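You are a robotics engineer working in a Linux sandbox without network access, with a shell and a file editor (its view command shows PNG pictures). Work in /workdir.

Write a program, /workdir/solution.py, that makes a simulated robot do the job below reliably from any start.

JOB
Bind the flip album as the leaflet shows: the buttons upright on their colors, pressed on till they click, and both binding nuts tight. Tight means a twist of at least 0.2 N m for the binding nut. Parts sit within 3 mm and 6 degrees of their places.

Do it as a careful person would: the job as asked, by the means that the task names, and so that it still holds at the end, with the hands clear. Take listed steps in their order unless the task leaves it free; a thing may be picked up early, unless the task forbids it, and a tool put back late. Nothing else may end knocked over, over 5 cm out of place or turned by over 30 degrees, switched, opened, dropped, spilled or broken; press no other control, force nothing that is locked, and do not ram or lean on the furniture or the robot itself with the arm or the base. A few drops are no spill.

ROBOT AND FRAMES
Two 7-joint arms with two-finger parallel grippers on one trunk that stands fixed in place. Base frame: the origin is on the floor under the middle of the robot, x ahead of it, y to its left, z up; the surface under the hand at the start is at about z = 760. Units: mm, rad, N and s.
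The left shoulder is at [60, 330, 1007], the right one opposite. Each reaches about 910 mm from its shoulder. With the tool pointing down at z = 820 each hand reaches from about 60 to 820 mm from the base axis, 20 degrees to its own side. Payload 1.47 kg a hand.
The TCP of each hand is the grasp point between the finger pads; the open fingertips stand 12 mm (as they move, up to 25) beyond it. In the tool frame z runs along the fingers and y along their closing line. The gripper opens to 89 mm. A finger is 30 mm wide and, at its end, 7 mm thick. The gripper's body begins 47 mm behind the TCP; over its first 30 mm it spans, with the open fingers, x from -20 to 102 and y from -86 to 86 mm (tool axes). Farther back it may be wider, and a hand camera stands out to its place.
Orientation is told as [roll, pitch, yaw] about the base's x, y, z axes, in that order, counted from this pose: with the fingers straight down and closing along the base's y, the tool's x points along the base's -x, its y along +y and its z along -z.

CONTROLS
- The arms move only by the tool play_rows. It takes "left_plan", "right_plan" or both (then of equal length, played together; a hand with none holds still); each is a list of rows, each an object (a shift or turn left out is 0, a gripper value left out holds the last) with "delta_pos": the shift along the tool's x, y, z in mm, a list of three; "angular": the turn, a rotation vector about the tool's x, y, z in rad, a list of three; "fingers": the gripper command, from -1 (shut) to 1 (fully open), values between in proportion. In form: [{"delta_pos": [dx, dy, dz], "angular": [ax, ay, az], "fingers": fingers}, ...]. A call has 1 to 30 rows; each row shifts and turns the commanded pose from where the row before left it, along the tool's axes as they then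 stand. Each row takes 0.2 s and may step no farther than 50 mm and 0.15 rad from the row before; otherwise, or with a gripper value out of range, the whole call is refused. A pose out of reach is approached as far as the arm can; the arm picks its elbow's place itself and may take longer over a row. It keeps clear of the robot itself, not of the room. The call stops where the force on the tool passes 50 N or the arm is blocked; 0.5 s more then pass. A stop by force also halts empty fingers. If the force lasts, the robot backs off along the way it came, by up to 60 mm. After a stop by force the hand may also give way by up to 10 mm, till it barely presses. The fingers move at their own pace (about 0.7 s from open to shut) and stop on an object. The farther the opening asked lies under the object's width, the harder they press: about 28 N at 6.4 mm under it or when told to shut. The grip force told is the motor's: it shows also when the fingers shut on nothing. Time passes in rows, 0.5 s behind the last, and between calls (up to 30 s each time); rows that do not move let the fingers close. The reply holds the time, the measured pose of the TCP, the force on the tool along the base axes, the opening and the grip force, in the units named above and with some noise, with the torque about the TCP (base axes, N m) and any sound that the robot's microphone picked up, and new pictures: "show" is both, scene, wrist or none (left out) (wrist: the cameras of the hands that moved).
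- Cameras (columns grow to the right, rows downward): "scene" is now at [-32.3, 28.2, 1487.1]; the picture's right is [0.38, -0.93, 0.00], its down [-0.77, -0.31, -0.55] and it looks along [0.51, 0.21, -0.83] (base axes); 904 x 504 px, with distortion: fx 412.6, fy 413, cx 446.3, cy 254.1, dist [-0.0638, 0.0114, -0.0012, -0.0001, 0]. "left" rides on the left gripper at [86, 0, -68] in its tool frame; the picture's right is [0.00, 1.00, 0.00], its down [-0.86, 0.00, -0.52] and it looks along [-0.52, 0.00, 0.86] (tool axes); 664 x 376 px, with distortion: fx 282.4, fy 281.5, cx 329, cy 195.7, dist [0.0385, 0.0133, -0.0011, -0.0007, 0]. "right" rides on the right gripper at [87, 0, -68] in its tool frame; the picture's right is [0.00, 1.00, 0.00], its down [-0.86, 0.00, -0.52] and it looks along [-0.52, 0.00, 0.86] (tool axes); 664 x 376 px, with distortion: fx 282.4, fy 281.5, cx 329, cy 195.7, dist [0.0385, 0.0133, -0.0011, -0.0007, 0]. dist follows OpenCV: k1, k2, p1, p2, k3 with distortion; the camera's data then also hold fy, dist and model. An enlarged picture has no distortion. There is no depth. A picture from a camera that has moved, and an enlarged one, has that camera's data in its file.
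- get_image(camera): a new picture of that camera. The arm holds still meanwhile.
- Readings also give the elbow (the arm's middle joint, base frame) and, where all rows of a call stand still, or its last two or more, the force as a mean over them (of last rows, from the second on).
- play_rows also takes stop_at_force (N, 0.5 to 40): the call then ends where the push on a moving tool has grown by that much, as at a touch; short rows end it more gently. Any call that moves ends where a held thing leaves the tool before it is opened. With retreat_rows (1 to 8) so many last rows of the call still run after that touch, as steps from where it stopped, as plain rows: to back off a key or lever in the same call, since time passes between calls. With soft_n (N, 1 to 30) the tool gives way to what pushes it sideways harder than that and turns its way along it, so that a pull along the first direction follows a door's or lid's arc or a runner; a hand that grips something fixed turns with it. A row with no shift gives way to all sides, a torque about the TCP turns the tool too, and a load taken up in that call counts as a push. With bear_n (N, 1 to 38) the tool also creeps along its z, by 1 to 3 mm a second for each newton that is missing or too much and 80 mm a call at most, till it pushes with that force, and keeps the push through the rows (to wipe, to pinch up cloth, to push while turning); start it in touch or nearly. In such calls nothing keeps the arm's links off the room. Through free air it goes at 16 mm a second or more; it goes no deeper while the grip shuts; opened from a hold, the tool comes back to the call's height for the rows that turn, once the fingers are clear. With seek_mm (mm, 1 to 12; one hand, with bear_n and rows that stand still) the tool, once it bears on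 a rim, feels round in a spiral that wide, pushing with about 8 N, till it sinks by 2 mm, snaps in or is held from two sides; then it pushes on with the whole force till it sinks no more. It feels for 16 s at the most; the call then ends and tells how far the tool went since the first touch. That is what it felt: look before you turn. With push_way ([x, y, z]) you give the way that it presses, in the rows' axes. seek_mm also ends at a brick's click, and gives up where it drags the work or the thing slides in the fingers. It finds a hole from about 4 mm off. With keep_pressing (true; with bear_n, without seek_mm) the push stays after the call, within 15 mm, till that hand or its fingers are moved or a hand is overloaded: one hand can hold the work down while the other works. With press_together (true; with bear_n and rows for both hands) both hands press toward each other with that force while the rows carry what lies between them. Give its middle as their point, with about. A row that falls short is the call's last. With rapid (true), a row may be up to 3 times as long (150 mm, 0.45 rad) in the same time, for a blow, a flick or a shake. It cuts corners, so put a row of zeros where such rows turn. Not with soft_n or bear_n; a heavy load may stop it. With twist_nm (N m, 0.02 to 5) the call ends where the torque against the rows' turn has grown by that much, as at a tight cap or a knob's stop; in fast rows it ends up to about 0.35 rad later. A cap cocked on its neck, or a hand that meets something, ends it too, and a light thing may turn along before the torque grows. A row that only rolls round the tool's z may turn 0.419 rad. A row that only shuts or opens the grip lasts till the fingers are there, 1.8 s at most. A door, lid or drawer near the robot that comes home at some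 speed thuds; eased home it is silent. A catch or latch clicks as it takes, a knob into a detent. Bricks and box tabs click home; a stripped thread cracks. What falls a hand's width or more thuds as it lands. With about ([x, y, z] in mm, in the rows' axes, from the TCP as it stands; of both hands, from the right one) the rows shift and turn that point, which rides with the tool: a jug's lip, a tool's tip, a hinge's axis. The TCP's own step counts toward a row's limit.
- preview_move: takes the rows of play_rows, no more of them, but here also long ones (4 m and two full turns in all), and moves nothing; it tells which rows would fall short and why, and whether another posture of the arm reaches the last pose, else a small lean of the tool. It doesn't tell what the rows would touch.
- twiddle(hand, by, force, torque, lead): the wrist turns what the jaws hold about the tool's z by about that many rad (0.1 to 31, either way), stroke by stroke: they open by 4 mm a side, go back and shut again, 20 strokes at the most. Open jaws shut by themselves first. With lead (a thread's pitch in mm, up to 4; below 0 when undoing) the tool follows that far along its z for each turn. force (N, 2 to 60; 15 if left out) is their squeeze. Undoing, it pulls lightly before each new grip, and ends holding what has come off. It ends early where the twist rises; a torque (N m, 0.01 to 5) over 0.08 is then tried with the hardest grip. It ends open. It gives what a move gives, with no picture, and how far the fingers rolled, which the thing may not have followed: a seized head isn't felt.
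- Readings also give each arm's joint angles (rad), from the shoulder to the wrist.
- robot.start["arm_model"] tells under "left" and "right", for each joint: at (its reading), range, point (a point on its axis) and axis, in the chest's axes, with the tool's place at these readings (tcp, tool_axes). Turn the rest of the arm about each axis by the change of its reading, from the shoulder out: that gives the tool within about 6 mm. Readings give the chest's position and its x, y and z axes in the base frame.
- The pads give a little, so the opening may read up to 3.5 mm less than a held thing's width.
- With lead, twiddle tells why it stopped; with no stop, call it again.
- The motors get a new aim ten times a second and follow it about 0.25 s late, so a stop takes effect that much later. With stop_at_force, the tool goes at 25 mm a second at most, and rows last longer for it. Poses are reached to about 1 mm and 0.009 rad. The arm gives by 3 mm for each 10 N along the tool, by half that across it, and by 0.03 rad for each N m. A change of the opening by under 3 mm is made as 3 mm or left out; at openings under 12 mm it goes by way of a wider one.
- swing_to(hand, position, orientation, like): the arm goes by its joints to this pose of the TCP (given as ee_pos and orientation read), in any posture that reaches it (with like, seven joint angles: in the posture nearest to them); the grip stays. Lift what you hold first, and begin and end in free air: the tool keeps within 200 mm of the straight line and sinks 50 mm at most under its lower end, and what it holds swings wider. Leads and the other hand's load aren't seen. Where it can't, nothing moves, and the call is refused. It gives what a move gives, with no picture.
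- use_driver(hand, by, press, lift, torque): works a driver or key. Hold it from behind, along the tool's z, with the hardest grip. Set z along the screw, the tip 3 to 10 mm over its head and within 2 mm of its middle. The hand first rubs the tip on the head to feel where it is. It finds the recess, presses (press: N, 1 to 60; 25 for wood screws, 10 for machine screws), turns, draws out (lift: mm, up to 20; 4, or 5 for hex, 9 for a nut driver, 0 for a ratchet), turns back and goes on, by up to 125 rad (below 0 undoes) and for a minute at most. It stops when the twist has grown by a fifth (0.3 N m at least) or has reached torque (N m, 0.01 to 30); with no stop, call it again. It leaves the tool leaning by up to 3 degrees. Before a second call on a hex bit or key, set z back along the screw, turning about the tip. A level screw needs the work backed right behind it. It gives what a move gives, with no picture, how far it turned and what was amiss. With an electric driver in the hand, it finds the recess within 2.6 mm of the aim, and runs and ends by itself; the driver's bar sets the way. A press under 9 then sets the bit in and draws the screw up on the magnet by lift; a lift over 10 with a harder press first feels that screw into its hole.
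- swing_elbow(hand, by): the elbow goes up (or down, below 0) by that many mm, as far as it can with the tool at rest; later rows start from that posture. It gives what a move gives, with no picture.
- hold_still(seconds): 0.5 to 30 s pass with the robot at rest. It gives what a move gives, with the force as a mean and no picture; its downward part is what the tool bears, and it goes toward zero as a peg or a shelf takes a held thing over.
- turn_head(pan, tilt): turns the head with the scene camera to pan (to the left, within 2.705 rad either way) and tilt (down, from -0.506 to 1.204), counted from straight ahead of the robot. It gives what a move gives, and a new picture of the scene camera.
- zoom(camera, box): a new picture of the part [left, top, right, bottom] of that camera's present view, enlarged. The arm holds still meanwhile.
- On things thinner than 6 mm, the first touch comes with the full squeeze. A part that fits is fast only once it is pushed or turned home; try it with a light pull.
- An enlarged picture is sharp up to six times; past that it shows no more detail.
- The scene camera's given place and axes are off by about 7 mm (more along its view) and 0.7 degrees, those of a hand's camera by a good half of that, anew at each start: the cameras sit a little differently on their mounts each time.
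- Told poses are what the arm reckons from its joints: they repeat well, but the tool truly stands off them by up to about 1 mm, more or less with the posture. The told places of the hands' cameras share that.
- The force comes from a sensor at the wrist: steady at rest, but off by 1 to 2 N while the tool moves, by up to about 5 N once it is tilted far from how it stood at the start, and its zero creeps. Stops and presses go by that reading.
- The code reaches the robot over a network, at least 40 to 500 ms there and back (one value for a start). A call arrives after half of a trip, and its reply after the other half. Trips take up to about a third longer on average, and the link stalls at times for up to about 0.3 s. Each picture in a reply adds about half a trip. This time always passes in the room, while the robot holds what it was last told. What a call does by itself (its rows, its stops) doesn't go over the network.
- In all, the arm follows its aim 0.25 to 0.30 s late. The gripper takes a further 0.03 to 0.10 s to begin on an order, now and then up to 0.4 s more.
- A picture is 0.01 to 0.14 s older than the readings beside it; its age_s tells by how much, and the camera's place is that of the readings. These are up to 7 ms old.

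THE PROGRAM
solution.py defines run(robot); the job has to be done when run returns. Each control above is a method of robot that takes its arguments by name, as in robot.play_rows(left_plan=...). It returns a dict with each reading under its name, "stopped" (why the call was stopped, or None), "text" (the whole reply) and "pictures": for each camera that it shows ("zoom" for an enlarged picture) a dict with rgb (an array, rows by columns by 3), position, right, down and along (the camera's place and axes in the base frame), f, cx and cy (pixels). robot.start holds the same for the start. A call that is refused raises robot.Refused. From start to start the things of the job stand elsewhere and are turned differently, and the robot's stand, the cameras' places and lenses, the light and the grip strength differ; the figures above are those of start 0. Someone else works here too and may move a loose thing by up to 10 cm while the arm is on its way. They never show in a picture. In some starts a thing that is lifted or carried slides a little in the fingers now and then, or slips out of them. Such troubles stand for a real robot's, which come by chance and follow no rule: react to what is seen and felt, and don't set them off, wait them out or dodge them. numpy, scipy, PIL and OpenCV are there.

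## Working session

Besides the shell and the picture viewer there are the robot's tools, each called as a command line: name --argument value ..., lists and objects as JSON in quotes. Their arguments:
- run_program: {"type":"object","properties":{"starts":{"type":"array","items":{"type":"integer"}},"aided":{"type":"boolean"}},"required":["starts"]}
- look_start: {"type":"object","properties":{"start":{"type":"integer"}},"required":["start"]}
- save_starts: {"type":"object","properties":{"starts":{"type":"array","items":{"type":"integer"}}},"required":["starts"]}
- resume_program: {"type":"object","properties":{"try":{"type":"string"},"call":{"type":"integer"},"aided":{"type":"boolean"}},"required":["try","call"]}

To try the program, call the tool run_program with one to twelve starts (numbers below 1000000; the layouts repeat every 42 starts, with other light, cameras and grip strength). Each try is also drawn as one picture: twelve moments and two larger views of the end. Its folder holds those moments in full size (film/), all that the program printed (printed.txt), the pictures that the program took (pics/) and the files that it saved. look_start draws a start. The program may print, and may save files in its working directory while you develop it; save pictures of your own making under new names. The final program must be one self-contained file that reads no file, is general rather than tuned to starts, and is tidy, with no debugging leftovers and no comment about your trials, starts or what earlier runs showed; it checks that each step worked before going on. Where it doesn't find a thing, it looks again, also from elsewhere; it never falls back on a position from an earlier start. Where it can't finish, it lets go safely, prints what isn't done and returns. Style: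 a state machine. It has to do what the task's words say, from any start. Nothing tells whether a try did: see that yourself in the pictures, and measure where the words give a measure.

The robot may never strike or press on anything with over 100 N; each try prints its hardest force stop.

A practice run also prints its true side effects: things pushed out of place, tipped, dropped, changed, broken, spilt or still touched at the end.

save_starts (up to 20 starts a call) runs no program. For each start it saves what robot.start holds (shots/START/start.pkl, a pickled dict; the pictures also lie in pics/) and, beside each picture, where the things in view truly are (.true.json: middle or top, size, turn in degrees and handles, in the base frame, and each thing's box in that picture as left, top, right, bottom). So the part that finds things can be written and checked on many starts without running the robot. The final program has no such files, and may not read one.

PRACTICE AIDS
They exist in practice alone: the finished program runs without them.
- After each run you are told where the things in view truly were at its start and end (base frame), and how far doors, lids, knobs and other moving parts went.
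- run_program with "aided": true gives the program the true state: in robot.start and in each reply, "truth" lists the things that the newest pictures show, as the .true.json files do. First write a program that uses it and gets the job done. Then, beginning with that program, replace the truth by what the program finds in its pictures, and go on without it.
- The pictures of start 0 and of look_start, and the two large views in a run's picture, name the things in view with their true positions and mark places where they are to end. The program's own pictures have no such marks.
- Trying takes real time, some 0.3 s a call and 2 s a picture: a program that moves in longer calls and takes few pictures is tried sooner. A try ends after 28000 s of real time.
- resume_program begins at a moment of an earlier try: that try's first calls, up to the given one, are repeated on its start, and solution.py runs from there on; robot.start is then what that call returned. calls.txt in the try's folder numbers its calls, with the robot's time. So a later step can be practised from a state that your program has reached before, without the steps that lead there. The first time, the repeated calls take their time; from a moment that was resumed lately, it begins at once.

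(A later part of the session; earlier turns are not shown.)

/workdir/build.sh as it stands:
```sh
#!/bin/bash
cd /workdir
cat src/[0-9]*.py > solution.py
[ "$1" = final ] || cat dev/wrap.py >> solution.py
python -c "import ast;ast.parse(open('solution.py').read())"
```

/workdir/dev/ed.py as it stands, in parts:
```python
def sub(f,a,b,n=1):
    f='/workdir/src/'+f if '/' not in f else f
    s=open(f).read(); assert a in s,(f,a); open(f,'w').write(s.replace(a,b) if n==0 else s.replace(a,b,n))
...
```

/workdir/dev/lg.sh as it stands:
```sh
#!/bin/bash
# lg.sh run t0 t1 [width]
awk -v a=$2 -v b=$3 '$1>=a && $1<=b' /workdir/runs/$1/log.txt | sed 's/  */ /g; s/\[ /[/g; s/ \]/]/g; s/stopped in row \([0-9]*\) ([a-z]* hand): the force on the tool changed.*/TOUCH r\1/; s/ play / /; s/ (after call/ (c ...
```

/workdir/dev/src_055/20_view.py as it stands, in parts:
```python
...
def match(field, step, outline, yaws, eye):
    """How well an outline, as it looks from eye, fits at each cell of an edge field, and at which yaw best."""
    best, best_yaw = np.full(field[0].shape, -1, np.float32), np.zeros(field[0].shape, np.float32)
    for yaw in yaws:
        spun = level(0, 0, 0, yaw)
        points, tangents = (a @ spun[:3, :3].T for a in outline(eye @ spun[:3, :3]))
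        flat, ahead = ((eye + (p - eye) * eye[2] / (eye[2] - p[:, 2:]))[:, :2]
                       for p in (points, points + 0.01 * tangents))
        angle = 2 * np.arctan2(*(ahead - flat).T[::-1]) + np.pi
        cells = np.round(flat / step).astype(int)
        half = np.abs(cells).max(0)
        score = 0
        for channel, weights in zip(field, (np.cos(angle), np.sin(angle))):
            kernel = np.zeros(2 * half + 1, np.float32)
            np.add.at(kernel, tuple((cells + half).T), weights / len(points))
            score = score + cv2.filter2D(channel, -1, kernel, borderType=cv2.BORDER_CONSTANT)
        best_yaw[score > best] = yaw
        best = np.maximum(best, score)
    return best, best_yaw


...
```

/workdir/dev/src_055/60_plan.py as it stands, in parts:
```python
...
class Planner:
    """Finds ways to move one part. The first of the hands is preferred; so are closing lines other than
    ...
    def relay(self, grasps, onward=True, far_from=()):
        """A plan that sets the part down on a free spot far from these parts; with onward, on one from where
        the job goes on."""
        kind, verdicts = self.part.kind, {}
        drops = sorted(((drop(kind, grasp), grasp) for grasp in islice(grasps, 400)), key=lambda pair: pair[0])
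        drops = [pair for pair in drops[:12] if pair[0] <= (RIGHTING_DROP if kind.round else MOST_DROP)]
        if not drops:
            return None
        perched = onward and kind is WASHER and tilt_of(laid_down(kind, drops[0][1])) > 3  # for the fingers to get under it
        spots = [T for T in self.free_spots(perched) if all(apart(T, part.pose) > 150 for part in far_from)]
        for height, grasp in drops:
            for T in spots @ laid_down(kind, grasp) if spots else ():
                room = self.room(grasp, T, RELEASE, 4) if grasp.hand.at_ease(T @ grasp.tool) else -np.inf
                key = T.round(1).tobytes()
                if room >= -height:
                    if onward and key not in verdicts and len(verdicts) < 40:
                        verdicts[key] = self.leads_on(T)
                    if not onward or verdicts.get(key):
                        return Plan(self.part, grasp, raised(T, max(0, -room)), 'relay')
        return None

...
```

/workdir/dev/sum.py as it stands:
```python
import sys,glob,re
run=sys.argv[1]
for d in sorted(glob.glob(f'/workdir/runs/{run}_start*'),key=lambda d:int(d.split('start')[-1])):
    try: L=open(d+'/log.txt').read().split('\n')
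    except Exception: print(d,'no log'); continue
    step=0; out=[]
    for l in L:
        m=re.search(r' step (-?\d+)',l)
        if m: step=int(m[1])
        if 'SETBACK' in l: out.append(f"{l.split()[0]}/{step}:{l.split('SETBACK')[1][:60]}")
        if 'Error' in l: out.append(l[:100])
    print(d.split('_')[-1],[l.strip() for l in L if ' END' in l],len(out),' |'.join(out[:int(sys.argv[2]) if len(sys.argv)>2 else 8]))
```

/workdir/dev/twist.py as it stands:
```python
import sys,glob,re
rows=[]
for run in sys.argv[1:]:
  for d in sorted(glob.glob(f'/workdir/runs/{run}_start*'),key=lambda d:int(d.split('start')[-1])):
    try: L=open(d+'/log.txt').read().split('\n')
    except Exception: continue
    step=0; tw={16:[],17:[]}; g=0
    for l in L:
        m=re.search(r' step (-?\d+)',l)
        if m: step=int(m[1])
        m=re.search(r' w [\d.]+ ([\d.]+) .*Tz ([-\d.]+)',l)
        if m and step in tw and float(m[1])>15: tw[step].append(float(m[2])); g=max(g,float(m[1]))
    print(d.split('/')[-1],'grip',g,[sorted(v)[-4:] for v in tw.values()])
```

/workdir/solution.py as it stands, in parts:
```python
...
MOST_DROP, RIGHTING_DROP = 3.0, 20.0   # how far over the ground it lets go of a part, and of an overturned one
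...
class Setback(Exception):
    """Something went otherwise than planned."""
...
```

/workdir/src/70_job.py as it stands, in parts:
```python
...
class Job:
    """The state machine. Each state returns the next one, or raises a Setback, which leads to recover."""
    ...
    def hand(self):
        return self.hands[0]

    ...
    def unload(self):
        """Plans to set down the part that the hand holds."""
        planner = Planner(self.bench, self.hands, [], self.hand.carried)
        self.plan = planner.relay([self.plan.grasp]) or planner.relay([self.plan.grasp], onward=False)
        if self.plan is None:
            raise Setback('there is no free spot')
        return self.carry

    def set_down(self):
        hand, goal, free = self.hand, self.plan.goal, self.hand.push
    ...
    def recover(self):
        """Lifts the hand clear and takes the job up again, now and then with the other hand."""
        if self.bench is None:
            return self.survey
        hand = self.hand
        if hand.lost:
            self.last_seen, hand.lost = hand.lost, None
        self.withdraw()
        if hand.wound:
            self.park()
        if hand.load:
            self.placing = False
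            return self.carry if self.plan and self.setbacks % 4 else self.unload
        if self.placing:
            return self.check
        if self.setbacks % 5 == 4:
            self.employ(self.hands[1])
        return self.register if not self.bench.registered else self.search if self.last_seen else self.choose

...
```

```bash
cd /workdir && cat src/40_survey.py; sed -n 316,340p src/50_hand.py; sed -n 1,45p src/60_plan.py; sed -n 232,262p src/70_job.py
```

```text
# ---------------------------------------------------------------- finding the board and the parts

Sighting = namedtuple('Sighting', 'score part view')
Hint = namedtuple('Hint', 'value kind pose chart')
BOARD_SPREAD = (10, 10, 10, 0.012, 0.012, 0.02)
NEAR = 14.0  # how far round its supposed place a loose part is fitted


def find_board(view):
    """The board's pose in a wide picture, or None."""
    middle = view.slid(view.camera @ level(0, 0, 1), BOARD_Z)
    T, score = locate(view, board_outline, [level(*middle[:3, 3])], 400, np.radians(np.arange(-20, 21)),
                      BOARD_SPREAD, step=5.0)
    return T if score > 0.75 else None


def fit_board(views, board):
    """Fits the board's rim against the dark table."""
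    tones = [view.tone for view in views]
    for view in views:
        view.tone = toned(np.minimum(view.rgb, 0.25 * np.percentile(view.rgb, 85, axis=(0, 1))), 1.0)
    board, _ = refine(views, lambda _, eye: board_outline(eye), board, BOARD_SPREAD, (25, 20, 14, 10, 6, 4, 2))
    for view, tone in zip(views, tones):
        view.tone = tone
    return refine(views, lambda _, eye: board_outline(eye), board, BOARD_SPREAD, (1.5, 1.0))[0]


def sighted(view, part, score):
    """A fit counts for less if little of the part is in sight."""
    return Sighting(score * min(1.0, view.shows(view.project(part.body[::7])).mean() / 0.7), part, view)


def measure(view, part, within, yaws, guesses=None):
    """Fits a part within so many mm of its pose and near one of these turns, and also from the other guessed
    poses. By default those are the leans at which it may lie, tried only if it doesn't fit well."""
    kind, T = part.kind, part.pose
    step = max(0.5 if kind.round else 0.8, 1.3 * view.mm_per_pixel(T[:3, 3]))
    fit = locate(view, kind.outline, [T], within, yaws, kind.spread, step)
    if not kind.round and tilt_of(T) < 0.02:
        flat = locate(view, kind.outline, [T], within, yaws, (2, 2, 0.4, 0.003, 0.003, 0.03), step)
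        flat = refine([view], lambda _, eye: kind.outline(eye), flat[0], kind.spread, (0.5 * step,))
        fit = flat if flat[1] > fit[1] - 0.02 else fit
    if guesses is None and fit[1] < kind.least_score + 0.1:
        flat = level(*part.middle + UP * kind.depth / 2, yaw_of(T))
        guesses = [turned(U, part.middle, lean)
                   for lean, U in product(ring(0, 1) + kind.leans, [flat, T] if tilt_of(T) > 0.1 else [flat])]
    if guesses:
        other = locate(view, kind.outline, guesses, within, yaws, kind.spread, step, tries=6)
        fit = other if other[1] > fit[1] + 0.03 else fit
    return sighted(view, Part(kind, fit[0]), fit[1])


def measure_overturned(view, part):
    """Fits a round part that lies on its side or upside down near its place. Less likely, it is propped up."""
    kind, ground, fits = part.kind, part.body[:, 2].min(), []
    for tilt, propped, yaws in product(kind.topples, kind.props, np.split(span(0.1, 2 * np.pi - 0.1, 0.2), 4)):
        lying = pose(turn=(0, tilt - propped, 0)) @ level(0, 0, kind.depth / 2)

        def outline(eye):
            points, tangents = kind.shape(moved(np.linalg.inv(lying), eye))
            return moved(lying, points), tangents @ lying[:3, :3].T

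        guess = view.slid(level(*part.middle), ground - moved(lying, kind.body)[:, 2].min())
        T, score = locate(view, outline, [guess], NEAR, yaws, (2, 2, 6, 0.06, 0.06, 0.1),
                          max(0.5, 1.3 * view.mm_per_pixel(part.middle)), tries=2)
        rests = abs(T[2, 3] - guess[2, 3]) < 18 and tilt_of(T) < 0.3
        fits.append(sighted(view, Part(kind, T @ lying), score * rests * (1 - 0.15 * propped)))
    return max(fits, key=lambda fit: evidence(fit, kind.shape))


def evidence(sighting, outline):
    """How much speaks for a fit: the points of its outline that lie on edges, less those that don't."""
    eye = moved(np.linalg.inv(sighting.part.pose), sighting.view.camera[:3, 3])
    return (2 * sighting.score - 1) * len(outline(eye)[0])


def measure_loose(view, part):
    """Fits a loose part near its place; a round one may have any turn, or be overturned."""
    kind = part.kind
    if not kind.round:
        return measure(view, part, NEAR, kind.yaws(0.12))
    if tilt_of(part.pose) > MOST_TOOL_TILT:
        part = Part(kind, raised(view.slid(level(*part.middle), part.body[:, 2].min() + kind.depth / 2), kind.depth / 2))
    upright, overturned = measure(view, part, NEAR, kind.yaws(np.pi)), measure_overturned(view, part)
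    return overturned if evidence(overturned, kind.shape) > evidence(upright, kind.outline) else upright


def find_fallen(chart, part, known, roll):
    """The likeliest fit, if any, of a sheet or a spacer that has fallen from about this pose and rolled over so far.
    It may lean steeply, or lie high up on the album."""
    kind, view, below = part.kind, chart.view, levelled(part.pose, BOARD_Z + 20)

    def possible(T):
        body = moved(T, kind.body[::23])
        return (-10 < np.percentile(body[:, 2] - chart.relief.heights(body), 2) < 15
                and not any(same_place(Part(kind, T), other) for other in known)
                and (not roll or chart.likeness(BARE_CARD, moved(T, block(0, 0, 22, 50, 0)[::23])) > 0.8))

    planes = [pose(view.slid(below, BOARD_Z + z)[:3, 3], lean) @ level(0, 0, 0, yaw_of(below)) @ pose(turn=(0, roll, 0))
              for slope, count in ((0, 1), (0.2, 6), (0.4, 12), (0.6, 18), (0.8, 12)) for lean in ring(slope, count)
              for z in np.arange(4 - 80 * slope, 66 + 50 * slope, 15)]
    fits = []
    for T in islice(filter(possible, candidates(view, kind.outline, planes, 80, span(-kind.spin, kind.spin, 0.07), 2.5, 2)), 16):
        T, _ = polished(view, kind.outline, T, (6, 6, 12, 0.15, 0.15, 0.06), 2.5)
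        T, score = polished(view, kind.outline, T, kind.spread, 0.8)
        fits.append(sighted(view, Part(kind, T), score * possible(T)))
    return sorted((fit for fit in fits if fit.score >= kind.least_score - 0.08), key=lambda fit: -fit.score)[:1]


def measure_load(hand):
    """The pose of the part in a hand, which may have slid or turned between the fingers; None if it doesn't show."""
    part, tool = hand.carried, hand.pose
    kind, pads = part.kind, moved(tool, (0, 0, fingertip(hand.opening) - 3))
    slips = [shifted(turned(part.pose, pads, angle * tool[:3, 1]), sink * tool[:3, 2])
             for sink, angle in product((-1.5, 0, 1.5, 3, 4.5), kind.swings)]
    score, seen, _ = measure(hand.view(part.body, 8), part, 7, kind.yaws(np.pi if kind.round else 0.05), slips)
    T = seen.pose
    if len(kind.holes):
        views = [hand.view(moved(T, [hole]), 8) for hole in kind.holes]
        T, score = refine(views, lambda _, eye: kind.outline(eye), T, (1, 1, 1, 0.01, 0.004, 0.01), (1.2, 0.8, 0.5, 0.3))
    return T if score >= kind.least_score - 0.15 else None


def find_mark(hand, outline, T, within, depth=0.01):
    """Where a mark of the album shows in a close picture: within so many mm of T, and about depth off its plane."""
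    view = hand.view(moved(T, outline(np.zeros(3))[0]), within)
    found, score = locate(view, outline, [T], within, (0.0,), (2, 2, depth, 0.001, 0.001, 0.001), step=0.3, tries=6)
    if score < 0.6:
        raise Setback('the album does not show clearly')
    return found[:3, 3]


def find_album(hand, bench, within):
    """The album's pose, from its marks."""
    album, marks = bench.album, bench.marks()
    if bench.seat().kind in BUTTONS:
        found = [find_mark(hand, field_outline, marks[0], min(within, 10), 0.5)]
    else:
        found = [find_mark(hand, tip_outline, mark, within) for mark in marks]
    places = moved(np.linalg.inv(album), [mark[:3, 3] for mark in marks])
    if len(found) == 2:
        eye, across = (hand.pose @ hand.mount)[:3, 3], found[1] - found[0]
        found = eye + (found - eye) * 2 * POST_Y / np.linalg.norm(across)
        album = level(0, 0, 0, np.arctan2(-across[0], across[1]))
    album = shifted(album, (found - moved(album, places)).mean(0))
    if abs(album[2, 3] - ALBUM_Z) > 4:
        raise Setback('the album does not sit in its jig')
    return album


def find_clutter(view, bench, part):
    """Points on what lies round a part on the dark table, beside or behind the board."""
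    frame, half, eye = level(*part.pose[:2, 3], CLUTTER_Z), 45, view.camera[:3, 3]
    flat, shown = view.flattened(frame, (half, half), 1.0)
    places = moved(frame, np.dstack([*np.indices(shown.shape) - half, np.zeros(shown.shape)]))
    rays = places[:, :, None] + (eye - places)[:, :, None] * span(-10, 20, 2)[:, None] / (eye[2] - CLUTTER_Z)
    bare = shown & (bench.relief().room(rays, 2) > 0) & (moved(np.linalg.inv(bench.board), places)[..., 0] > -BOARD_HALF[0])
    lit = bare & (flat.mean(2) > 0.27 * np.percentile(view.rgb.mean(2), 92))
    return places[cv2.morphologyEx(lit.astype(np.uint8), cv2.MORPH_OPEN, np.ones((3, 3))) > 0]


def settled(sighting, relief, slack):
    """The part slid along the line of sight till it rests on something, if that is within the view's vagueness
    and so many mm more, or as much more as it takes to get out of the ground."""
    _, part, view = sighting
    tilt, height = part.kind.vagueness
    T = levelled(part.pose) if tilt_of(part.pose) < tilt else part.pose
    shifts = sorted(span(-height - slack, height + slack + max(0, BOARD_Z - part.body[:, 2].min()), 0.25), key=abs)
    body = part.kind.body[::7] * (0.9, 0.9, 1)
    for U in (view.slid(T, T[2, 3] + shift) for shift in shifts):
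        if abs(relief.room(moved(U, body))) <= 0.15:
            return Part(part.kind, U)
    return Part(part.kind, T)


class Chart:
    """What one view shows of a stretch of the workplace, seen from above in the plane of the parts' tops."""
    STEP = 1.25

    def __init__(self, view, relief, middle, half):
        self.view, self.relief = view, relief
        self.frame = relief.board @ level(*middle)
        self.eye = moved(np.linalg.inv(self.frame), view.camera[:3, 3])
        flat, self.shown = view.flattened(self.frame, half, self.STEP)
        self.field = edge_field(flat, self.shown)
        bare, shown = view.flattened(relief.board, np.array(BOARD_HALF) - 5, 4.0)
        self.wood = np.median(bare[shown] if shown.any() else flat.reshape(-1, 3), axis=0) + 4
        self.colour, self.light = self.coloured(flat)
        cells = np.moveaxis(np.indices(self.shown.shape), 0, -1) - np.array(self.shown.shape) // 2
        self.places = moved(self.frame, np.dstack([cells * self.STEP, np.zeros(self.shown.shape)]))
        self.open = self.shown & (middle[0] + cells[..., 0] * self.STEP < relief.wall)

    def coloured(self, rgb):
        share = (rgb + 4.0) / self.wood
        return share[..., :2] / share.mean(-1, keepdims=True), share.mean(-1)

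    @staticmethod
    def alike(shades, colour, light):
        return np.exp(-(unlike(shades, colour) / 0.13) ** 2) * (light > 0.12)

    def likeness(self, shades, points):
        """The share of these points that show in one of these colours."""
        uv = np.clip(self.view.project(points), 0, self.view.size - 1).astype(int)
        return self.alike(shades, *self.coloured(self.view.rgb[uv[:, 1], uv[:, 0]])).mean()

    def cover(self, part):
        """Leaves what this part hides out of the search for colours."""
        hull = cv2.convexHull(self.view.project(part.body[::7]).astype(np.int32))
        mask = cv2.fillConvexPoly(np.zeros_like(self.view.hidden), hull, 1)
        self.open &= cv2.remap(mask, self.view.project(self.places).astype(np.float32), None, cv2.INTER_NEAREST) == 0

    def matches(self, outline, yaws, count, gap, bonus=0.0):
        score, yaw = match(self.field, self.STEP, outline, yaws, self.eye)
        return [(value, self.frame @ level(x, y, 0, yaw[cell]))
                for value, x, y, cell in peaks((score + bonus) * self.open, self.STEP, gap, count) if value > 0.25]

    def sheet_hints(self):
        for value, T in self.matches(lambda _: box(0, 0, 0, 29, 60), HALF_ROUND, 5, 40):
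            bands = [self.view.flattened(T @ level(s * POST_X, 0, 0), (6, 30), 2.0)[0] for s in (-1, 1)]
            colours = [self.coloured(np.median(band, axis=(0, 1)))[0] for band in bands]
            for kind in {min([BACK_COVER, *SHEETS], key=lambda kind: unlike(kind.shades, colour)) for colour in colours}:
                yield Hint(value - min(unlike(kind.shades, colour) for colour in colours), kind, T, self)

    def hints(self, kind):
        if kind is SPACER:
            for value, T in self.matches(SPACER.outline, HALF_ROUND, 8, 12):
                strip = self.view.flattened(T, (3, 50), 2.0)[0]
                if self.coloured(np.percentile(strip, 75, axis=(0, 1)))[1] < 0.6:
                    yield Hint(value, kind, T, self)
            return
        alike = self.alike(kind.shades, self.colour, self.light) * self.open
        disc = cv2.getStructuringElement(cv2.MORPH_ELLIPSE, (2 * round(kind.radius / self.STEP) + 1,) * 2)
        share = cv2.filter2D(alike.astype(np.float32), -1, disc / disc.sum())
        rim = lambda eye: drum(eye, kind.radius, 0, -min(kind.depth, 9))
        for value, T in self.matches(rim, (0.0,), 4, 22, 0.6 * share):
            if value > 0.6:
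                yield Hint(value, kind, T, self)

    def fitted(self, kind, T):
        """Fits a part whose top shows at T; it is taken to lie on what the line of sight meets first."""
        for z in np.arange(ALBUM_Z + POST_HEIGHT, TABLE_Z, -1.0):
            top = self.view.slid(T, z + kind.depth)
            if np.median(self.relief.heights(moved(top, ring(4, 6)))) >= z:
                break
        if kind.round:
            upright = measure(self.view, Part(kind, top), 7, kind.yaws(np.pi))
            return self.overturned(Part(kind, top)) if upright.score < kind.least_score else upright
        flips = np.arange(0, kind.period, np.pi)
        return measure(self.view, Part(kind, top), 4, np.add.outer(flips, kind.yaws(0.05)).ravel())

    def overturned(self, part):
        """Fits an overturned part. From afar much else looks like that, so its colour has to agree, and it is never sure."""
        score, part, view = measure_overturned(self.view, part)
        alike = self.likeness(part.kind.shades, part.body[::5]) > 0.4
        return Sighting(min(score, part.kind.least_score) * alike, part, view)


def same_place(a, b):
    """Whether two parts lie so that they can only be one and the same thing."""
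    aligned = a.kind.round or np.abs(np.diag(a.pose.T @ b.pose)[:3]).min() > 0.95
    return (aligned and a.kind.round == b.kind.round and isinstance(a.kind, Sheet) == isinstance(b.kind, Sheet)
            and np.linalg.norm(a.middle[:2] - b.middle[:2]) < (14 if a.kind.round else 10)
            and abs(a.middle[2] - b.middle[2]) < 20)


def confirmed(hints, wanted, known):
    """Follows up the hints, best first, till the wanted parts are found for sure. Known parts are passed by."""
    fits, kept = [], []
    for hint in sorted(hints, key=lambda hint: -hint.value):
        kind = hint.kind
        sure = [s for s in kept if s.part.kind is kind and s.score >= kind.least_score + 0.1]
        tried = [other for other, _ in fits if other.kind is kind]
        if len(sure) >= wanted[kind] or len(tried) >= wanted[kind] + 5 or any(apart(hint.pose, o.pose) < 8 for o in tried):
            continue
        fits.append((hint, hint.chart.fitted(kind, hint.pose)))
        kept = []
        for _, sighting in sorted(fits, key=lambda fit: fit[0].kind.least_score - fit[1].score - 0.4 * fit[0].value):
            part, others = sighting.part, [s.part for s in kept]
            if (sighting.score >= part.kind.least_score and sum(o.kind is part.kind for o in others) < wanted[part.kind]
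                    and not any(same_place(part, other) for other in others + known)):
                kept.append(sighting)
    return kept


def sightings(charts, wanted, known):
    """The wanted parts (so many of each kind) that the charts show, apart from the known ones."""
    hints = [hint for chart in charts if set(wanted) & set(SHEETS) for hint in chart.sheet_hints()]
    hints += [hint for chart in charts if SPACER in wanted for hint in chart.hints(SPACER)]
    found = confirmed(hints, wanted, known)
    parts = known + [sighting.part for sighting in found]
    covers = [part.pose for part in parts if part.kind is SHEETS[-1]]  # a part that lies on one is to be found
    for chart, part in product(charts, parts):
        if not any(apart(part.pose, cover) < 25 and part.pose[2, 3] <= cover[2, 3] for cover in covers):
            chart.cover(part)
    return found + confirmed([hint for chart, kind in product(charts, wanted) if kind.round
                              for hint in chart.hints(kind)], wanted, known)


        for side in (-1, 1):
            view.hide(moved(self.pose, finger * (1, side, 1)))
        if self.load:
            view.hide(self.carried.body)
        return view

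    def calibrate(self):
        """Finds how the camera truly sits on the hand from the look of the fingers."""
        views = []
        for opening in (FULL_OPENING, 50, 20):
            self.grip(opening)
            outline = finger_outline(self.opening)
            views.append(self.view(moved(self.pose, outline[0]), 12))
            views[-1].outline, views[-1].camera = outline, self.mount
        seen, score = refine(views, lambda view, _: view.outline, np.eye(4), (4, 4, 4, 0.005, 0.005, 0.005),
                             (8, 7, 6, 4, 2.5, 1.5, 0.8, 0.5))
        if score < 0.6:
            raise Setback(f'the {self.name} camera does not show its fingers clearly')
        self.mount, self.calibrated = np.linalg.inv(seen) @ self.mount, True


# ---------------------------------------------------------------- planning

Grasp = namedtuple('Grasp', 'hand tool width gap')    # the tool's pose is in the part's frame
Plan = namedtuple('Plan', 'part grasp goal way')      # the way is 'bind', 'relay' or 'drag'
APPROACHES = ((12, 3, 0.0), (6, 1, 1.5))              # the opening over the width, the room round it, a penalty


@lru_cache(None)
def grips(kind):
    """All ways to hold a kind of part: the tool's poses in the part's frame, the widths and the penalties."""
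    ways = []
    for hold in kind.holds:
        for turn, pitch, depth, offset in product(hold.headings, hold.pitches, hold.depths, hold.offsets):
            on_pad = np.clip(offset, -12, 12)
            tool = pose((offset - on_pad, 0, 0), (0, pitch, 0)) @ level(on_pad, 0, depth - fingertip(hold.width))
            tool = level(*hold.centre, turn) @ DOWN @ tool
            if hold.centre[2] > 0:  # on a sheet's relief the fingertips stay over the sheet
                tool = raised(tool, max(0, 0.5 - moved(tool, gripper_body(hold.width, hold.width))[:, 2].min()))
            cost = hold.cost + 1.5 * abs(pitch - hold.pitches[0]) + 0.3 * (hold.depths[0] - depth) + abs(offset) / 16
            ways.append((tool, hold.width, cost))
    return [np.array(column) for column in zip(*ways)]


def laid_down(kind, grasp):
    """The most upright pose in which a part can be set down with this grasp, counted from the ground."""
    pitch = np.arctan2(grasp.tool[2, 0], -grasp.tool[2, 2])
    tilt = max(0.0, abs(pitch) - MOST_LEAN)
    if tilt > kind.rights_itself:
        tilt = np.ceil(tilt / (np.pi / 2)) * np.pi / 2
    T = pose(turn=-np.sign(pitch) * tilt * grasp.tool[:3, 1])
    return shifted(T, -np.array([*at_rest(kind, T)[:2, 3], moved(T, kind.body)[:, 2].min()]))


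def at_rest(kind, T):
    """The pose of a part that is let go at T."""
    body = moved(T, kind.body)
    return turned(T, body[body[:, 2].argmin()], -lean_of(T)) if tilt_of(T) < kind.rights_itself else T


def drop(kind, grasp):
    """How far over the ground the part may be when it is set down with this grasp; the gripper gets there first."""
    body = gripper_body(grasp.width, grasp.width + RELEASE)
    return max(MOST_DROP, 0.1 - moved(laid_down(kind, grasp) @ grasp.tool, body)[:, 2].min())


                raise Setback('the button has slid in the fingers')
        self.press_down()
        return self.let_go

    def push(self):
        """Pushes a part that isn't quite home down with the fingertips."""
        hand, bench, seat = self.hand, self.bench, self.bench.seat()
        spot = moved(seat.pose, seat.kind.holes).mean(0) if len(seat.kind.holes) else seat.pose[:3, 3]
        tool = self.across_album(spot + UP * fingertip(TIP_OPENING))
        hand.travel(raised(tool, ALBUM_Z + POST_HEIGHT + CLEARANCE - spot[2]), bench.relief(plus=[seat]), TIP_OPENING)
        if seat.kind in BUTTONS:
            if hand.approach(tool, UP, (10, -1)) > -0.5:
                self.press_down()
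        else:
            hand.approach(tool, UP, (4, -2), PUSH)
        self.withdraw()
        return self.check

    def swivel(self):
        """Turns a button upright on its peg, in strokes that are short enough for the gap between its neighbours."""
        hand, seat, width = self.hand, self.bench.seat(), 2 * Button.radius
        strokes = int(abs(self.skew) / 0.4) + 1
        tool = self.across_album(seat.pose[:3, 3] + UP * (fingertip(width) - 7))
        first, last = (tool_at(tool[:3, 3], heading(tool) + share * self.skew / strokes) for share in (0.5, -0.5))
        hand.travel(raised(first, 20), self.bench.relief(plus=[seat]), width + 2 * RELEASE)
        if hand.approach(first, UP, (10, 0)) > 2.5:
            raise Setback('the fingers do not get round the button')
        for _ in range(strokes):
            hand.go(first)
            hand.grip(width - SQUEEZE)
            hand.go(last)
```

```bash
cd /workdir && PYTHONPATH=dev python - <<'E'
from ed import *
sub('70_job.py', """        planner = Planner(self.bench, self.hands, [], self.hand.carried)
        self.plan = planner.relay([self.plan.grasp]) or planner.relay([self.plan.grasp], onward=False)
        if self.plan is None:
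            raise Setback('there is no free spot')
        return self.carry
""", """        planner = Planner(self.bench, self.hands, [], self.hand.carried)
        plan = planner.relay([self.plan.grasp]) or planner.relay([self.plan.grasp], onward=False)
        if plan is None:
            raise Setback('there is no free spot')
        self.plan = plan
        return self.carry
""")
sub('70_job.py', "return self.carry if self.plan and self.setbacks % 4 else self.unload", "return self.carry if self.setbacks % 4 else self.unload")
sub('60_plan.py', """        kind, verdicts = self.part.kind, {}
""", """        kind, held, verdicts = self.part.kind, self.part not in self.bench.loose, {}
""")
sub('60_plan.py', "(RIGHTING_DROP if kind.round else MOST_DROP)]", "(RIGHTING_DROP if kind.round or held else MOST_DROP)]")
sub('20_view.py', """        flat, ahead = ((eye + (p - eye) * eye[2] / (eye[2] - p[:, 2:]))[:, :2]
""", """        flat, ahead = ((eye + (p - eye) * np.clip(eye[2] / (eye[2] - p[:, 2:]), 0.5, 2))[:, :2]
""")
E
cat > dev/exp_unload.py <<'E'

_align = Job.align
_forced = set()
def align(self):
    nxt = _align(self)
    if self.bench.done not in _forced and self.bench.done in (0, 1, 4, 7, 9, 10, 13, 14, 16):
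        _forced.add(self.bench.done)
        return self.unload
    return nxt
Job.align = align
E
./build.sh && cat dev/exp_unload.py >> solution.py; ls dev
```

```text
b1.py
base.py
c1.py
c2.py
c3.py
c4.py
c5.py
c6.py
calib_joint.pkl
calib_page.pkl
chk.py
coax.py
drops.py
e0.npy
e_cam.npy
e_ee.npy
ed.py
exp_drop.py
exp_flip.py
exp_flip2.py
exp_nut.py
exp_off.py
exp_reach.py
exp_resume.py
exp_skew.py
exp_tilt.py
exp_unload.py
f1.py
fit0.py
g1.py
h1.py
h2.py
ins.py
k1.py
l1.py
l2.py
l3.py
l4.py
l5.py
l6.py
l7.py
l8.py
l9.py
lg.sh
lib.py
mont.py
n1.py
n2.py
n3.py
nuth.py
nw.py
o1.py
o2.py
o3.py
ortho.py
p0.py
p1.py
p2.py
p3.py
p4.py
p5.py
p6.py
phys.py
phys0.py
phys2.py
phys3.py
phys4.py
phys5.py
phys6.py
res.sh
s1.py
s2.py
s3.py
s4.py
sc.py
show.py
slide.py
slides.py
src_033
src_034
src_039
src_040pre
src_041
src_044
src_047
src_055
sum.py
sv.py
t1.py
t2.py
t3.py
t4.py
t5.py
t6.py
t7.py
t8.py
t9.py
tail.sh
tt.py
twist.py
two.sh
u1.py
u2.py
u3.py
u4.py
u5.py
u6.py
u7.py
u8.py
u9.py
v1.py
v2.py
v3.py
v4.py
v5.py
v6.py
v7.py
w1.py
w2.py
w3.py
w4.py
wrap.py
yaw.py
```

run_program --starts '[104,107,110]' --aided true

```text
start 104: the program ran to its end; ended at 1584 s after 722 calls; force stops 0; side effects: none; picture: runs/057_start104/film.png
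truly, at the start (base frame, mm): spacer strip middle [487.0, -290.0, 778.0], turned -90.0 degrees; green album page middle [523.0, 195.0, 779.0], turned -90.0 degrees; spacer strip middle [531.0, -290.0, 778.0], turned -90.0 degrees; cream album page middle [627.0, 350.0, 779.0], turned -90.0 degrees; spacer strip middle [575.0, -290.0, 778.0], turned -90.0 degrees; purple album page middle [523.0, -135.0, 779.0], turned -90.0 degrees; spacer strip middle [619.0, -290.0, 778.0], turned -90.0 degrees; orange album page middle [523.0, 350.0, 779.0], turned -90.0 degrees; spacer strip middle [663.0, -290.0, 778.0], turned -90.0 degrees; album front cover middle [627.0, 195.0, 778.0], turned -90.0 degrees; washer middle [495.0, 60.0, 776.0], turned -90.0 degrees; washer middle [495.0, 0.0, 776.0], turned -90.0 degrees; pumpkin button middle [601.0, -101.0, 771.0], turned -26.0 degrees; ghost button middle [706.0, -294.0, 765.0], turned -154.0 degrees; cat button middle [598.0, -155.0, 771.0], turned 144.0 degrees; bat button middle [693.0, 23.0, 770.0], turned 98.0 degrees
truly, at the end (base frame, mm): spacer strip middle [595.0, 29.0, 816.0], turned -90.0 degrees; green album page middle [575.0, 30.0, 791.0], turned -90.0 degrees; spacer strip middle [595.0, 30.0, 800.0], turned 90.0 degrees; cream album page middle [575.0, 30.0, 799.0], turned -91.0 degrees; spacer strip middle [595.0, 30.0, 784.0], turned 90.0 degrees; purple album page middle [575.0, 30.0, 807.0], turned -91.0 degrees; spacer strip middle [595.0, 30.0, 792.0], turned -91.0 degrees; orange album page middle [575.0, 30.0, 815.0], turned -91.0 degrees; spacer strip middle [595.0, 30.0, 808.0], turned -91.0 degrees; album front cover middle [575.0, 29.0, 822.0], turned -90.0 degrees; washer middle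 [595.0, 69.0, 823.0], turned 8.0 degrees; washer middle [595.0, -10.0, 823.0], turned -67.0 degrees; pumpkin button middle [562.0, 72.0, 827.0], turned -89.0 degrees; ghost button middle [562.0, 44.0, 827.0], turned -90.0 degrees; cat button middle [562.0, 16.0, 827.0], turned -90.0 degrees; bat button middle [562.0, -12.0, 827.0], turned -90.0 degrees
The album is bound.

start 107: the program ran to its end; ended at 1551 s after 729 calls; force stops 0; side effects: none; picture: runs/057_start107/film.png
truly, at the start (base frame, mm): spacer strip middle [437.0, -140.0, 778.0], turned -90.0 degrees; green album page middle [473.0, 345.0, 779.0], turned -90.0 degrees; spacer strip middle [481.0, -140.0, 778.0], turned -90.0 degrees; cream album page middle [577.0, 500.0, 779.0], turned -90.0 degrees; spacer strip middle [525.0, -140.0, 778.0], turned -90.0 degrees; purple album page middle [473.0, 15.0, 779.0], turned -90.0 degrees; spacer strip middle [569.0, -140.0, 778.0], turned -90.0 degrees; orange album page middle [473.0, 500.0, 779.0], turned -90.0 degrees; spacer strip middle [613.0, -140.0, 778.0], turned -90.0 degrees; album front cover middle [577.0, 345.0, 778.0], turned -90.0 degrees; washer middle [445.0, 210.0, 776.0], turned -90.0 degrees; washer middle [445.0, 150.0, 776.0], turned -90.0 degrees; pumpkin button middle [485.0, 158.0, 771.0], turned -177.0 degrees; ghost button middle [492.0, -241.0, 765.0], turned -157.0 degrees; cat button middle [645.0, 63.0, 769.0], turned 94.0 degrees; bat button middle [591.0, -31.0, 771.0], turned -120.0 degrees
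truly, at the end (base frame, mm): spacer strip middle [545.0, 179.0, 816.0], turned -90.0 degrees; green album page middle [525.0, 180.0, 791.0], turned -90.0 degrees; spacer strip middle [545.0, 179.0, 808.0], turned -90.0 degrees; cream album page middle [525.0, 179.0, 799.0], turned -90.0 degrees; spacer strip middle [545.0, 179.0, 784.0], turned -90.0 degrees; purple album page middle [525.0, 180.0, 807.0], turned -90.0 degrees; spacer strip middle [545.0, 180.0, 792.0], turned -90.0 degrees; orange album page middle [525.0, 180.0, 815.0], turned -90.0 degrees; spacer strip middle [545.0, 179.0, 800.0], turned 90.0 degrees; album front cover middle [525.0, 180.0, 822.0], turned -91.0 degrees; washer middle [545.0, 219.0, 823.0], turned 23.0 degrees; washer middle [544.0, 139.0, 823.0], turned 50.0 degrees; pumpkin button middle [513.0, 222.0, 826.0], turned -92.0 degrees; ghost button middle [512.0, 194.0, 826.0], turned -90.0 degrees; cat button middle [512.0, 166.0, 826.0], turned -90.0 degrees; bat button middle [512.0, 138.0, 826.0], turned -91.0 degrees
The album is bound.

start 110: the program ran to its end; ended at 1495 s after 749 calls; force stops 0; side effects: none; picture: runs/057_start110/film.png
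truly, at the start (base frame, mm): spacer strip middle [487.0, -190.0, 778.0], turned -90.0 degrees; green album page middle [523.0, 295.0, 779.0], turned -90.0 degrees; spacer strip middle [531.0, -190.0, 778.0], turned -90.0 degrees; cream album page middle [627.0, 450.0, 779.0], turned -90.0 degrees; spacer strip middle [575.0, -190.0, 778.0], turned -90.0 degrees; purple album page middle [523.0, -35.0, 779.0], turned -90.0 degrees; spacer strip middle [619.0, -190.0, 778.0], turned -90.0 degrees; orange album page middle [523.0, 450.0, 779.0], turned -90.0 degrees; spacer strip middle [663.0, -190.0, 778.0], turned -90.0 degrees; album front cover middle [627.0, 295.0, 778.0], turned -90.0 degrees; washer middle [495.0, 160.0, 776.0], turned -90.0 degrees; washer middle [495.0, 100.0, 776.0], turned -90.0 degrees; pumpkin button middle [456.0, 200.0, 770.0], turned -113.0 degrees; ghost button middle [683.0, -62.0, 771.0], turned -164.0 degrees; cat button middle [453.0, -236.0, 768.0], turned -116.0 degrees; bat button middle [454.0, 104.0, 769.0], turned 110.0 degrees
truly, at the end (base frame, mm): spacer strip middle [595.0, 130.0, 816.0], turned -91.0 degrees; green album page middle [575.0, 131.0, 791.0], turned -90.0 degrees; spacer strip middle [595.0, 130.0, 800.0], turned -91.0 degrees; cream album page middle [575.0, 130.0, 799.0], turned -90.0 degrees; spacer strip middle [595.0, 130.0, 784.0], turned -90.0 degrees; purple album page middle [575.0, 130.0, 807.0], turned -91.0 degrees; spacer strip middle [595.0, 130.0, 792.0], turned 90.0 degrees; orange album page middle [575.0, 130.0, 815.0], turned -91.0 degrees; spacer strip middle [595.0, 130.0, 808.0], turned 89.0 degrees; album front cover middle [575.0, 130.0, 822.0], turned -91.0 degrees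; washer middle [595.0, 170.0, 823.0], turned 85.0 degrees; washer middle [595.0, 90.0, 823.0], turned 0.0 degrees; pumpkin button middle [562.0, 172.0, 827.0], turned -91.0 degrees; ghost button middle [562.0, 144.0, 827.0], turned -91.0 degrees; cat button middle [562.0, 116.0, 827.0], turned -91.0 degrees; bat button middle [562.0, 88.0, 827.0], turned -91.0 degrees
The album is bound.
```

```bash
cd /workdir && python dev/sum.py 057 700; grep -c UNLOAD runs/057_*/log.txt; python dev/twist.py 057; cp -r src dev/src_057; ./build.sh final; tail -5 solution.py; awk 'length>132' solution.py | wc -l; grep -nE "#|\"\"\"" solution.py | grep -iE "start [0-9]|trial|run [0-9]|earlier|tried|debug|todo|test|showed|seen in" | cut -c1-170
```

```text
start104 ['1583.6 END 18'] 4 152.1/1: there is no free spot |464.7/7: there is no free spot |803.5/12: the fingers did not get hold of the cat button |817.5/12: the cat button is not where it was seen
start107 ['1551.4 END 18'] 2 626.4/9: the front cover slipped out of the fingers |733.2/11: the ghost button is not where it was seen
start110 ['1495.2 END 18'] 6 144.2/1: the green page does not show clearly in the fingers |147.2/1: the green page does not show clearly in the fingers |150.0/1: the green page does not show clearly in the fingers |152.7/1: the green page does not show clearly in the fingers |516.0/7: the orange page does not show clearly in the fingers |518.7/7: the orange page does not show clearly in the fingers
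runs/057_start104/log.txt:9
runs/057_start107/log.txt:9
runs/057_start110/log.txt:10
057_start104 grip 28.6 [[0.2, 0.23, 0.24, 0.3], [0.19, 0.23, 0.27, 0.29]]
057_start107 grip 25.5 [[0.2, 0.21, 0.24, 0.3], [0.23, 0.24, 0.26, 0.3]]
057_start110 grip 28.7 [[0.25, 0.25, 0.27, 0.31], [0.23, 0.27, 0.28, 0.3]]
            yield from sightings(self.hand_charts(0, y, np.pi / 2), wanted, known())


def run(robot):
    Job(robot).run()
1
448:    rights_itself = 0.0         # the greatest tilt from which it falls upright when it is let go
670:        self.offset = np.zeros(3)  # and how far off this pose it then showed
698:        """The greatest height within margin (whole mm) of each point."""
802:    poses. By default those are the leans at which it may lie, tried only if it doesn't fit well."""
1125:    """The robot's controls; keeps the latest readings and the sounds heard."""
1342:        free. Returns the greatest twist felt."""
```

```bash
cd /workdir && dev/lg.sh 057_start104 140 160 210 | grep -v " c[0-9]"; echo; dev/lg.sh 057_start110 105 215 230 | grep -v " c[0-9]* [lr] [0-9] "
```

```text
 149.7 CARRY step 1 (c 79)
 152.1 ALIGN step 1 (c 80)
 152.1 measure#15 green page 0.87 shift [-0. -0.4 -0.06] turn [0.14 0.29 -0.02] [526.6 57.04 846.03] yaw -0.1 lean [0.1 0.6] | err [-0.38 0.03 -0.87] true yaw -90.0 tilt 1
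 152.1 mark#16 0.97 shift [-0.53 0.21 -0.]
 152.1 mark#17 0.92 shift [-0.32 0.07 0.]
 152.1 album shift [-0.3 0.3 -0.15] [574.28 30.07 780.22] yaw -0.2 lean [0. 0.]
 152.1 UNLOAD step 1 (c 85)
 152.1 !! SETBACK there is no free spot
 152.1 RECOVER step 1 (c 85)
 152.1 CARRY step 1 (c 85)
 158.8 ALIGN step 1 (c 86)
 158.8 measure#18 green page 0.87 shift [0.07 -0.07 -0.06] turn [-0.04 -0.09 -0.03] [527.34 57.36 845.94] yaw -0.1 lean [0.1 0.1] | err [-0.65 0.36 0.04] true yaw -90.0 tilt 0
 158.8 mark#19 0.95 shift [0.14 0.04 0.]
 158.8 mark#20 0.94 shift [0.13 0.2 0.]
 158.8 album shift [-0. 0. 0.17] [574.28 30.07 780.39] yaw -0.2 lean [0. 0.]
 158.8 INSERT step 1 (c 91)

 111.4 CARRY step 1 (c 69)
 113.9 ALIGN step 1 (c 70)
 113.9 measure#15 green page 0.88 shift [0.05 -0.05 -0.07] turn [0.05 0.67 -0.17] [531.53 154.47 845.05] yaw -0.1 lean [0. 0.7] | err [-0.44 0.47 0.15] true yaw -90.0 tilt 1
 113.9 mark#16 0.93 shift [-0.07 -0.32 0.]
 113.9 mark#17 0.85 shift [-0.18 -0.53 0.]
 113.9 album shift [0.03 -0.29 -0.25] [575.42 129.93 780.49] yaw 0.1 lean [0. 0.]
 113.9 UNLOAD step 1 (c 75)
 113.9 CARRY step 1 (c 75)
 120.4 c76 l 12 [634. -35. 812.8] [-0.01 -0. 1.57] F [-0.2 0. -0.4] w 58.1 16.5 q [0.4 0.9 0.2 1.1 -0.2 1.1 -0.9] 
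 120.4 SET_DOWN step 1 (c 76)
 127.7 CHOOSE step 1 (c 80)
 127.7 plan green page left BIND gap 12 w 21.2 G [-9. -22. 25.44] yaw 90.0 lean [0. 0.] tool [625.5 -57.21 793.24] yaw 89.9 lean [0. 0.] goal [575.42 129.93 788.29] yaw 0.1 lean [0. 0.] cpu 0.0
 127.7 LOOK step 1 (c 80)
 129.4 measure#18 green page 0.91 shift [0.41 -0.26 0.91] tilt 1 [634.94 -35.48 768.71] yaw -0.0 lean [-0.6 -0.4] | err [-0.07 -0.46 0.81] true yaw -90.0 tilt 0
 129.4 CHOOSE step 1 (c 82)
 129.4 plan green page left BIND gap 12 w 21.2 G [-9. -22. 25.44] yaw 90.0 lean [0. 0.] tool [625.92 -57.11 793.15] yaw 90.0 lean [0. 0.] goal [575.42 129.93 788.29] yaw 0.1 lean [0. 0.] cpu 0.0
 129.4 PICK step 1 (c 82)
 141.1 CARRY step 1 (c 88)
 144.2 c89 l 12 [527.7 130.5 870.9] [0. 0. 1.57] F [-0.1 0.1 0.] w 24.0 25.0 q [0.1 0.3 0.3 2. -0.1 0.9 -1.1] 
 144.2 ALIGN step 1 (c 89)
 144.2 measure#19 green page 0.58 shift [-0.72 -0.21 -0.2] turn [-0.23 1.14 0.96] [535.99 151.94 845.35] yaw 0.9 lean [-0.4 1.3] | err [-0.96 -0.05 0.45] true yaw -90.0 tilt 0
 144.2 !! SETBACK the green page does not show clearly in the fingers
 144.2 RECOVER step 1 (c 92)
 144.2 CARRY step 1 (c 92)
 147.2 ALIGN step 1 (c 93)
 147.2 measure#20 green page 0.50 shift [-0.84 -0.22 -0.45] turn [0.04 0.08 1.05] [536.08 151.63 845.2] yaw 1.0 lean [-0.1 0.2] | err [-0.91 -0.37 0.3] true yaw -90.0 tilt 0
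 147.2 !! SETBACK the green page does not show clearly in the fingers
 147.2 RECOVER step 1 (c 96)
 147.2 CARRY step 1 (c 96)
 150.0 ALIGN step 1 (c 97)
 150.0 measure#21 green page 0.58 shift [-0.7 -0.17 -0.24] turn [-0.21 1.3 1.01] [531.27 154.36 845.69] yaw 1.5 lean [-0.4 1.5] | err [-0.67 -0.63 0.79] true yaw -90.0 tilt 0
 150.0 !! SETBACK the green page does not show clearly in the fingers
 150.0 RECOVER step 1 (c 100)
 150.0 CARRY step 1 (c 100)
 152.7 ALIGN step 1 (c 101)
 152.7 measure#22 green page 0.58 shift [-0.66 -0.19 -0.21] turn [-0.21 1.19 0.95] [531.41 154.44 845.72] yaw 1.5 lean [-0.3 1.4] | err [-0.54 -0.55 0.82] true yaw -90.0 tilt 0
 152.7 !! SETBACK the green page does not show clearly in the fingers
 152.7 RECOVER step 1 (c 104)
 152.7 UNLOAD step 1 (c 104)
 152.7 CARRY step 1 (c 104)
 160.8 c105 l 25 [643. 1.7 819.4] [0. 0. -1.58] F [0.3 0. 0.] w 24.0 24.9 q [0.6 0.9 -0.2 1.2 0.2 1.1 2.] 
 160.8 SET_DOWN step 1 (c 105)
 168.2 CHOOSE step 1 (c 109)
 168.2 plan green page left BIND gap 12 w 21.2 G [-9. -22. 25.44] yaw 90.0 lean [0. 0.] tool [643.62 1.75 793.24] yaw -90.1 lean [0. 0.] goal [575.42 129.93 788.29] yaw 0.1 lean [0. 0.] cpu 0.0
 168.2 LOOK step 1 (c 109)
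 170.1 measure#23 green page 0.95 shift [0.19 -0.2 0.31] tilt 0 [634.77 -20.43 768.11] yaw -179.8 lean [-0.1 0.3] | err [-0.22 -0.42 0.21] true yaw 90.0 tilt 0
 170.1 CHOOSE step 1 (c 111)
 170.1 plan green page left BIND gap 12 w 21.2 G [-9. -22. 25.44] yaw 90.0 lean [0. 0.] tool [643.69 1.52 793.3] yaw -89.8 lean [0. 0.] goal [575.42 129.93 788.29] yaw 0.1 lean [0. 0.] cpu 0.0
 170.1 PICK step 1 (c 111)
 181.9 CARRY step 1 (c 117)
 187.8 c118 l 26 [522.6 133.7 871.3] [-0. 0. 1.57] F [-0.1 0. 0.2] w 24.0 25.1 q [0.1 0.2 0.3 2.1 -0.1 0.9 -1.1] 
 187.8 ALIGN step 1 (c 118)
 187.8 measure#24 green page 0.57 shift [-0.69 -0.24 0.33] turn [0.09 1.01 1.03] [530.9 155.17 846.08] yaw 1.2 lean [-0.2 1.] | err [-1.07 -0.82 0.18] true yaw -90.0 tilt 0
 187.8 mark#25 0.92 shift [-0.41 0.21 0.]
 187.8 mark#26 0.85 shift [-0.15 0.32 0.]
 187.8 album shift [-0.37 0.22 0.14] [575.05 130.15 780.63] yaw -0.1 lean [0. 0.]
 187.8 INSERT step 1 (c 123)
 197.5 SLIDE step 1 (c 127)
 204.1 LET_GO step 1 (c 131)
 207.7 CHECK step 1 (c 133)
 209.1 measure#27 green page 0.92 shift [1.1 1.27 0.32] turn [0.1 -0.35 0.09] [576.15 131.42 788.75] yaw 0.0 lean [0.1 -0.3] | err [0.13 0.41 -0.15] true yaw -90.0 tilt 0
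 209.1 CHOOSE step 2 (c 135)
 209.1 plan spacer right BIND gap 12 w 14 G [0. 1.78 19.25] yaw 90.0 lean [-4.6 0.] tool [618.23 -188.56 800.25] yaw 88.1 lean [-4.6 0.1] goal [595.05 130.12 794.43] yaw 179.9 lean [0. 0.] cpu 0.1
 209.1 LOOK step 2 (c 135)
 214.4 c136 l 22 [330.4 540.8 1059.6] [-0. 0.01 2.55] F [-0.1 0.2 0.3] w 69.6 0.0 q [-0.4 -0.5 -0.2 2.2 -0.1 1.4 -1.2] 
```

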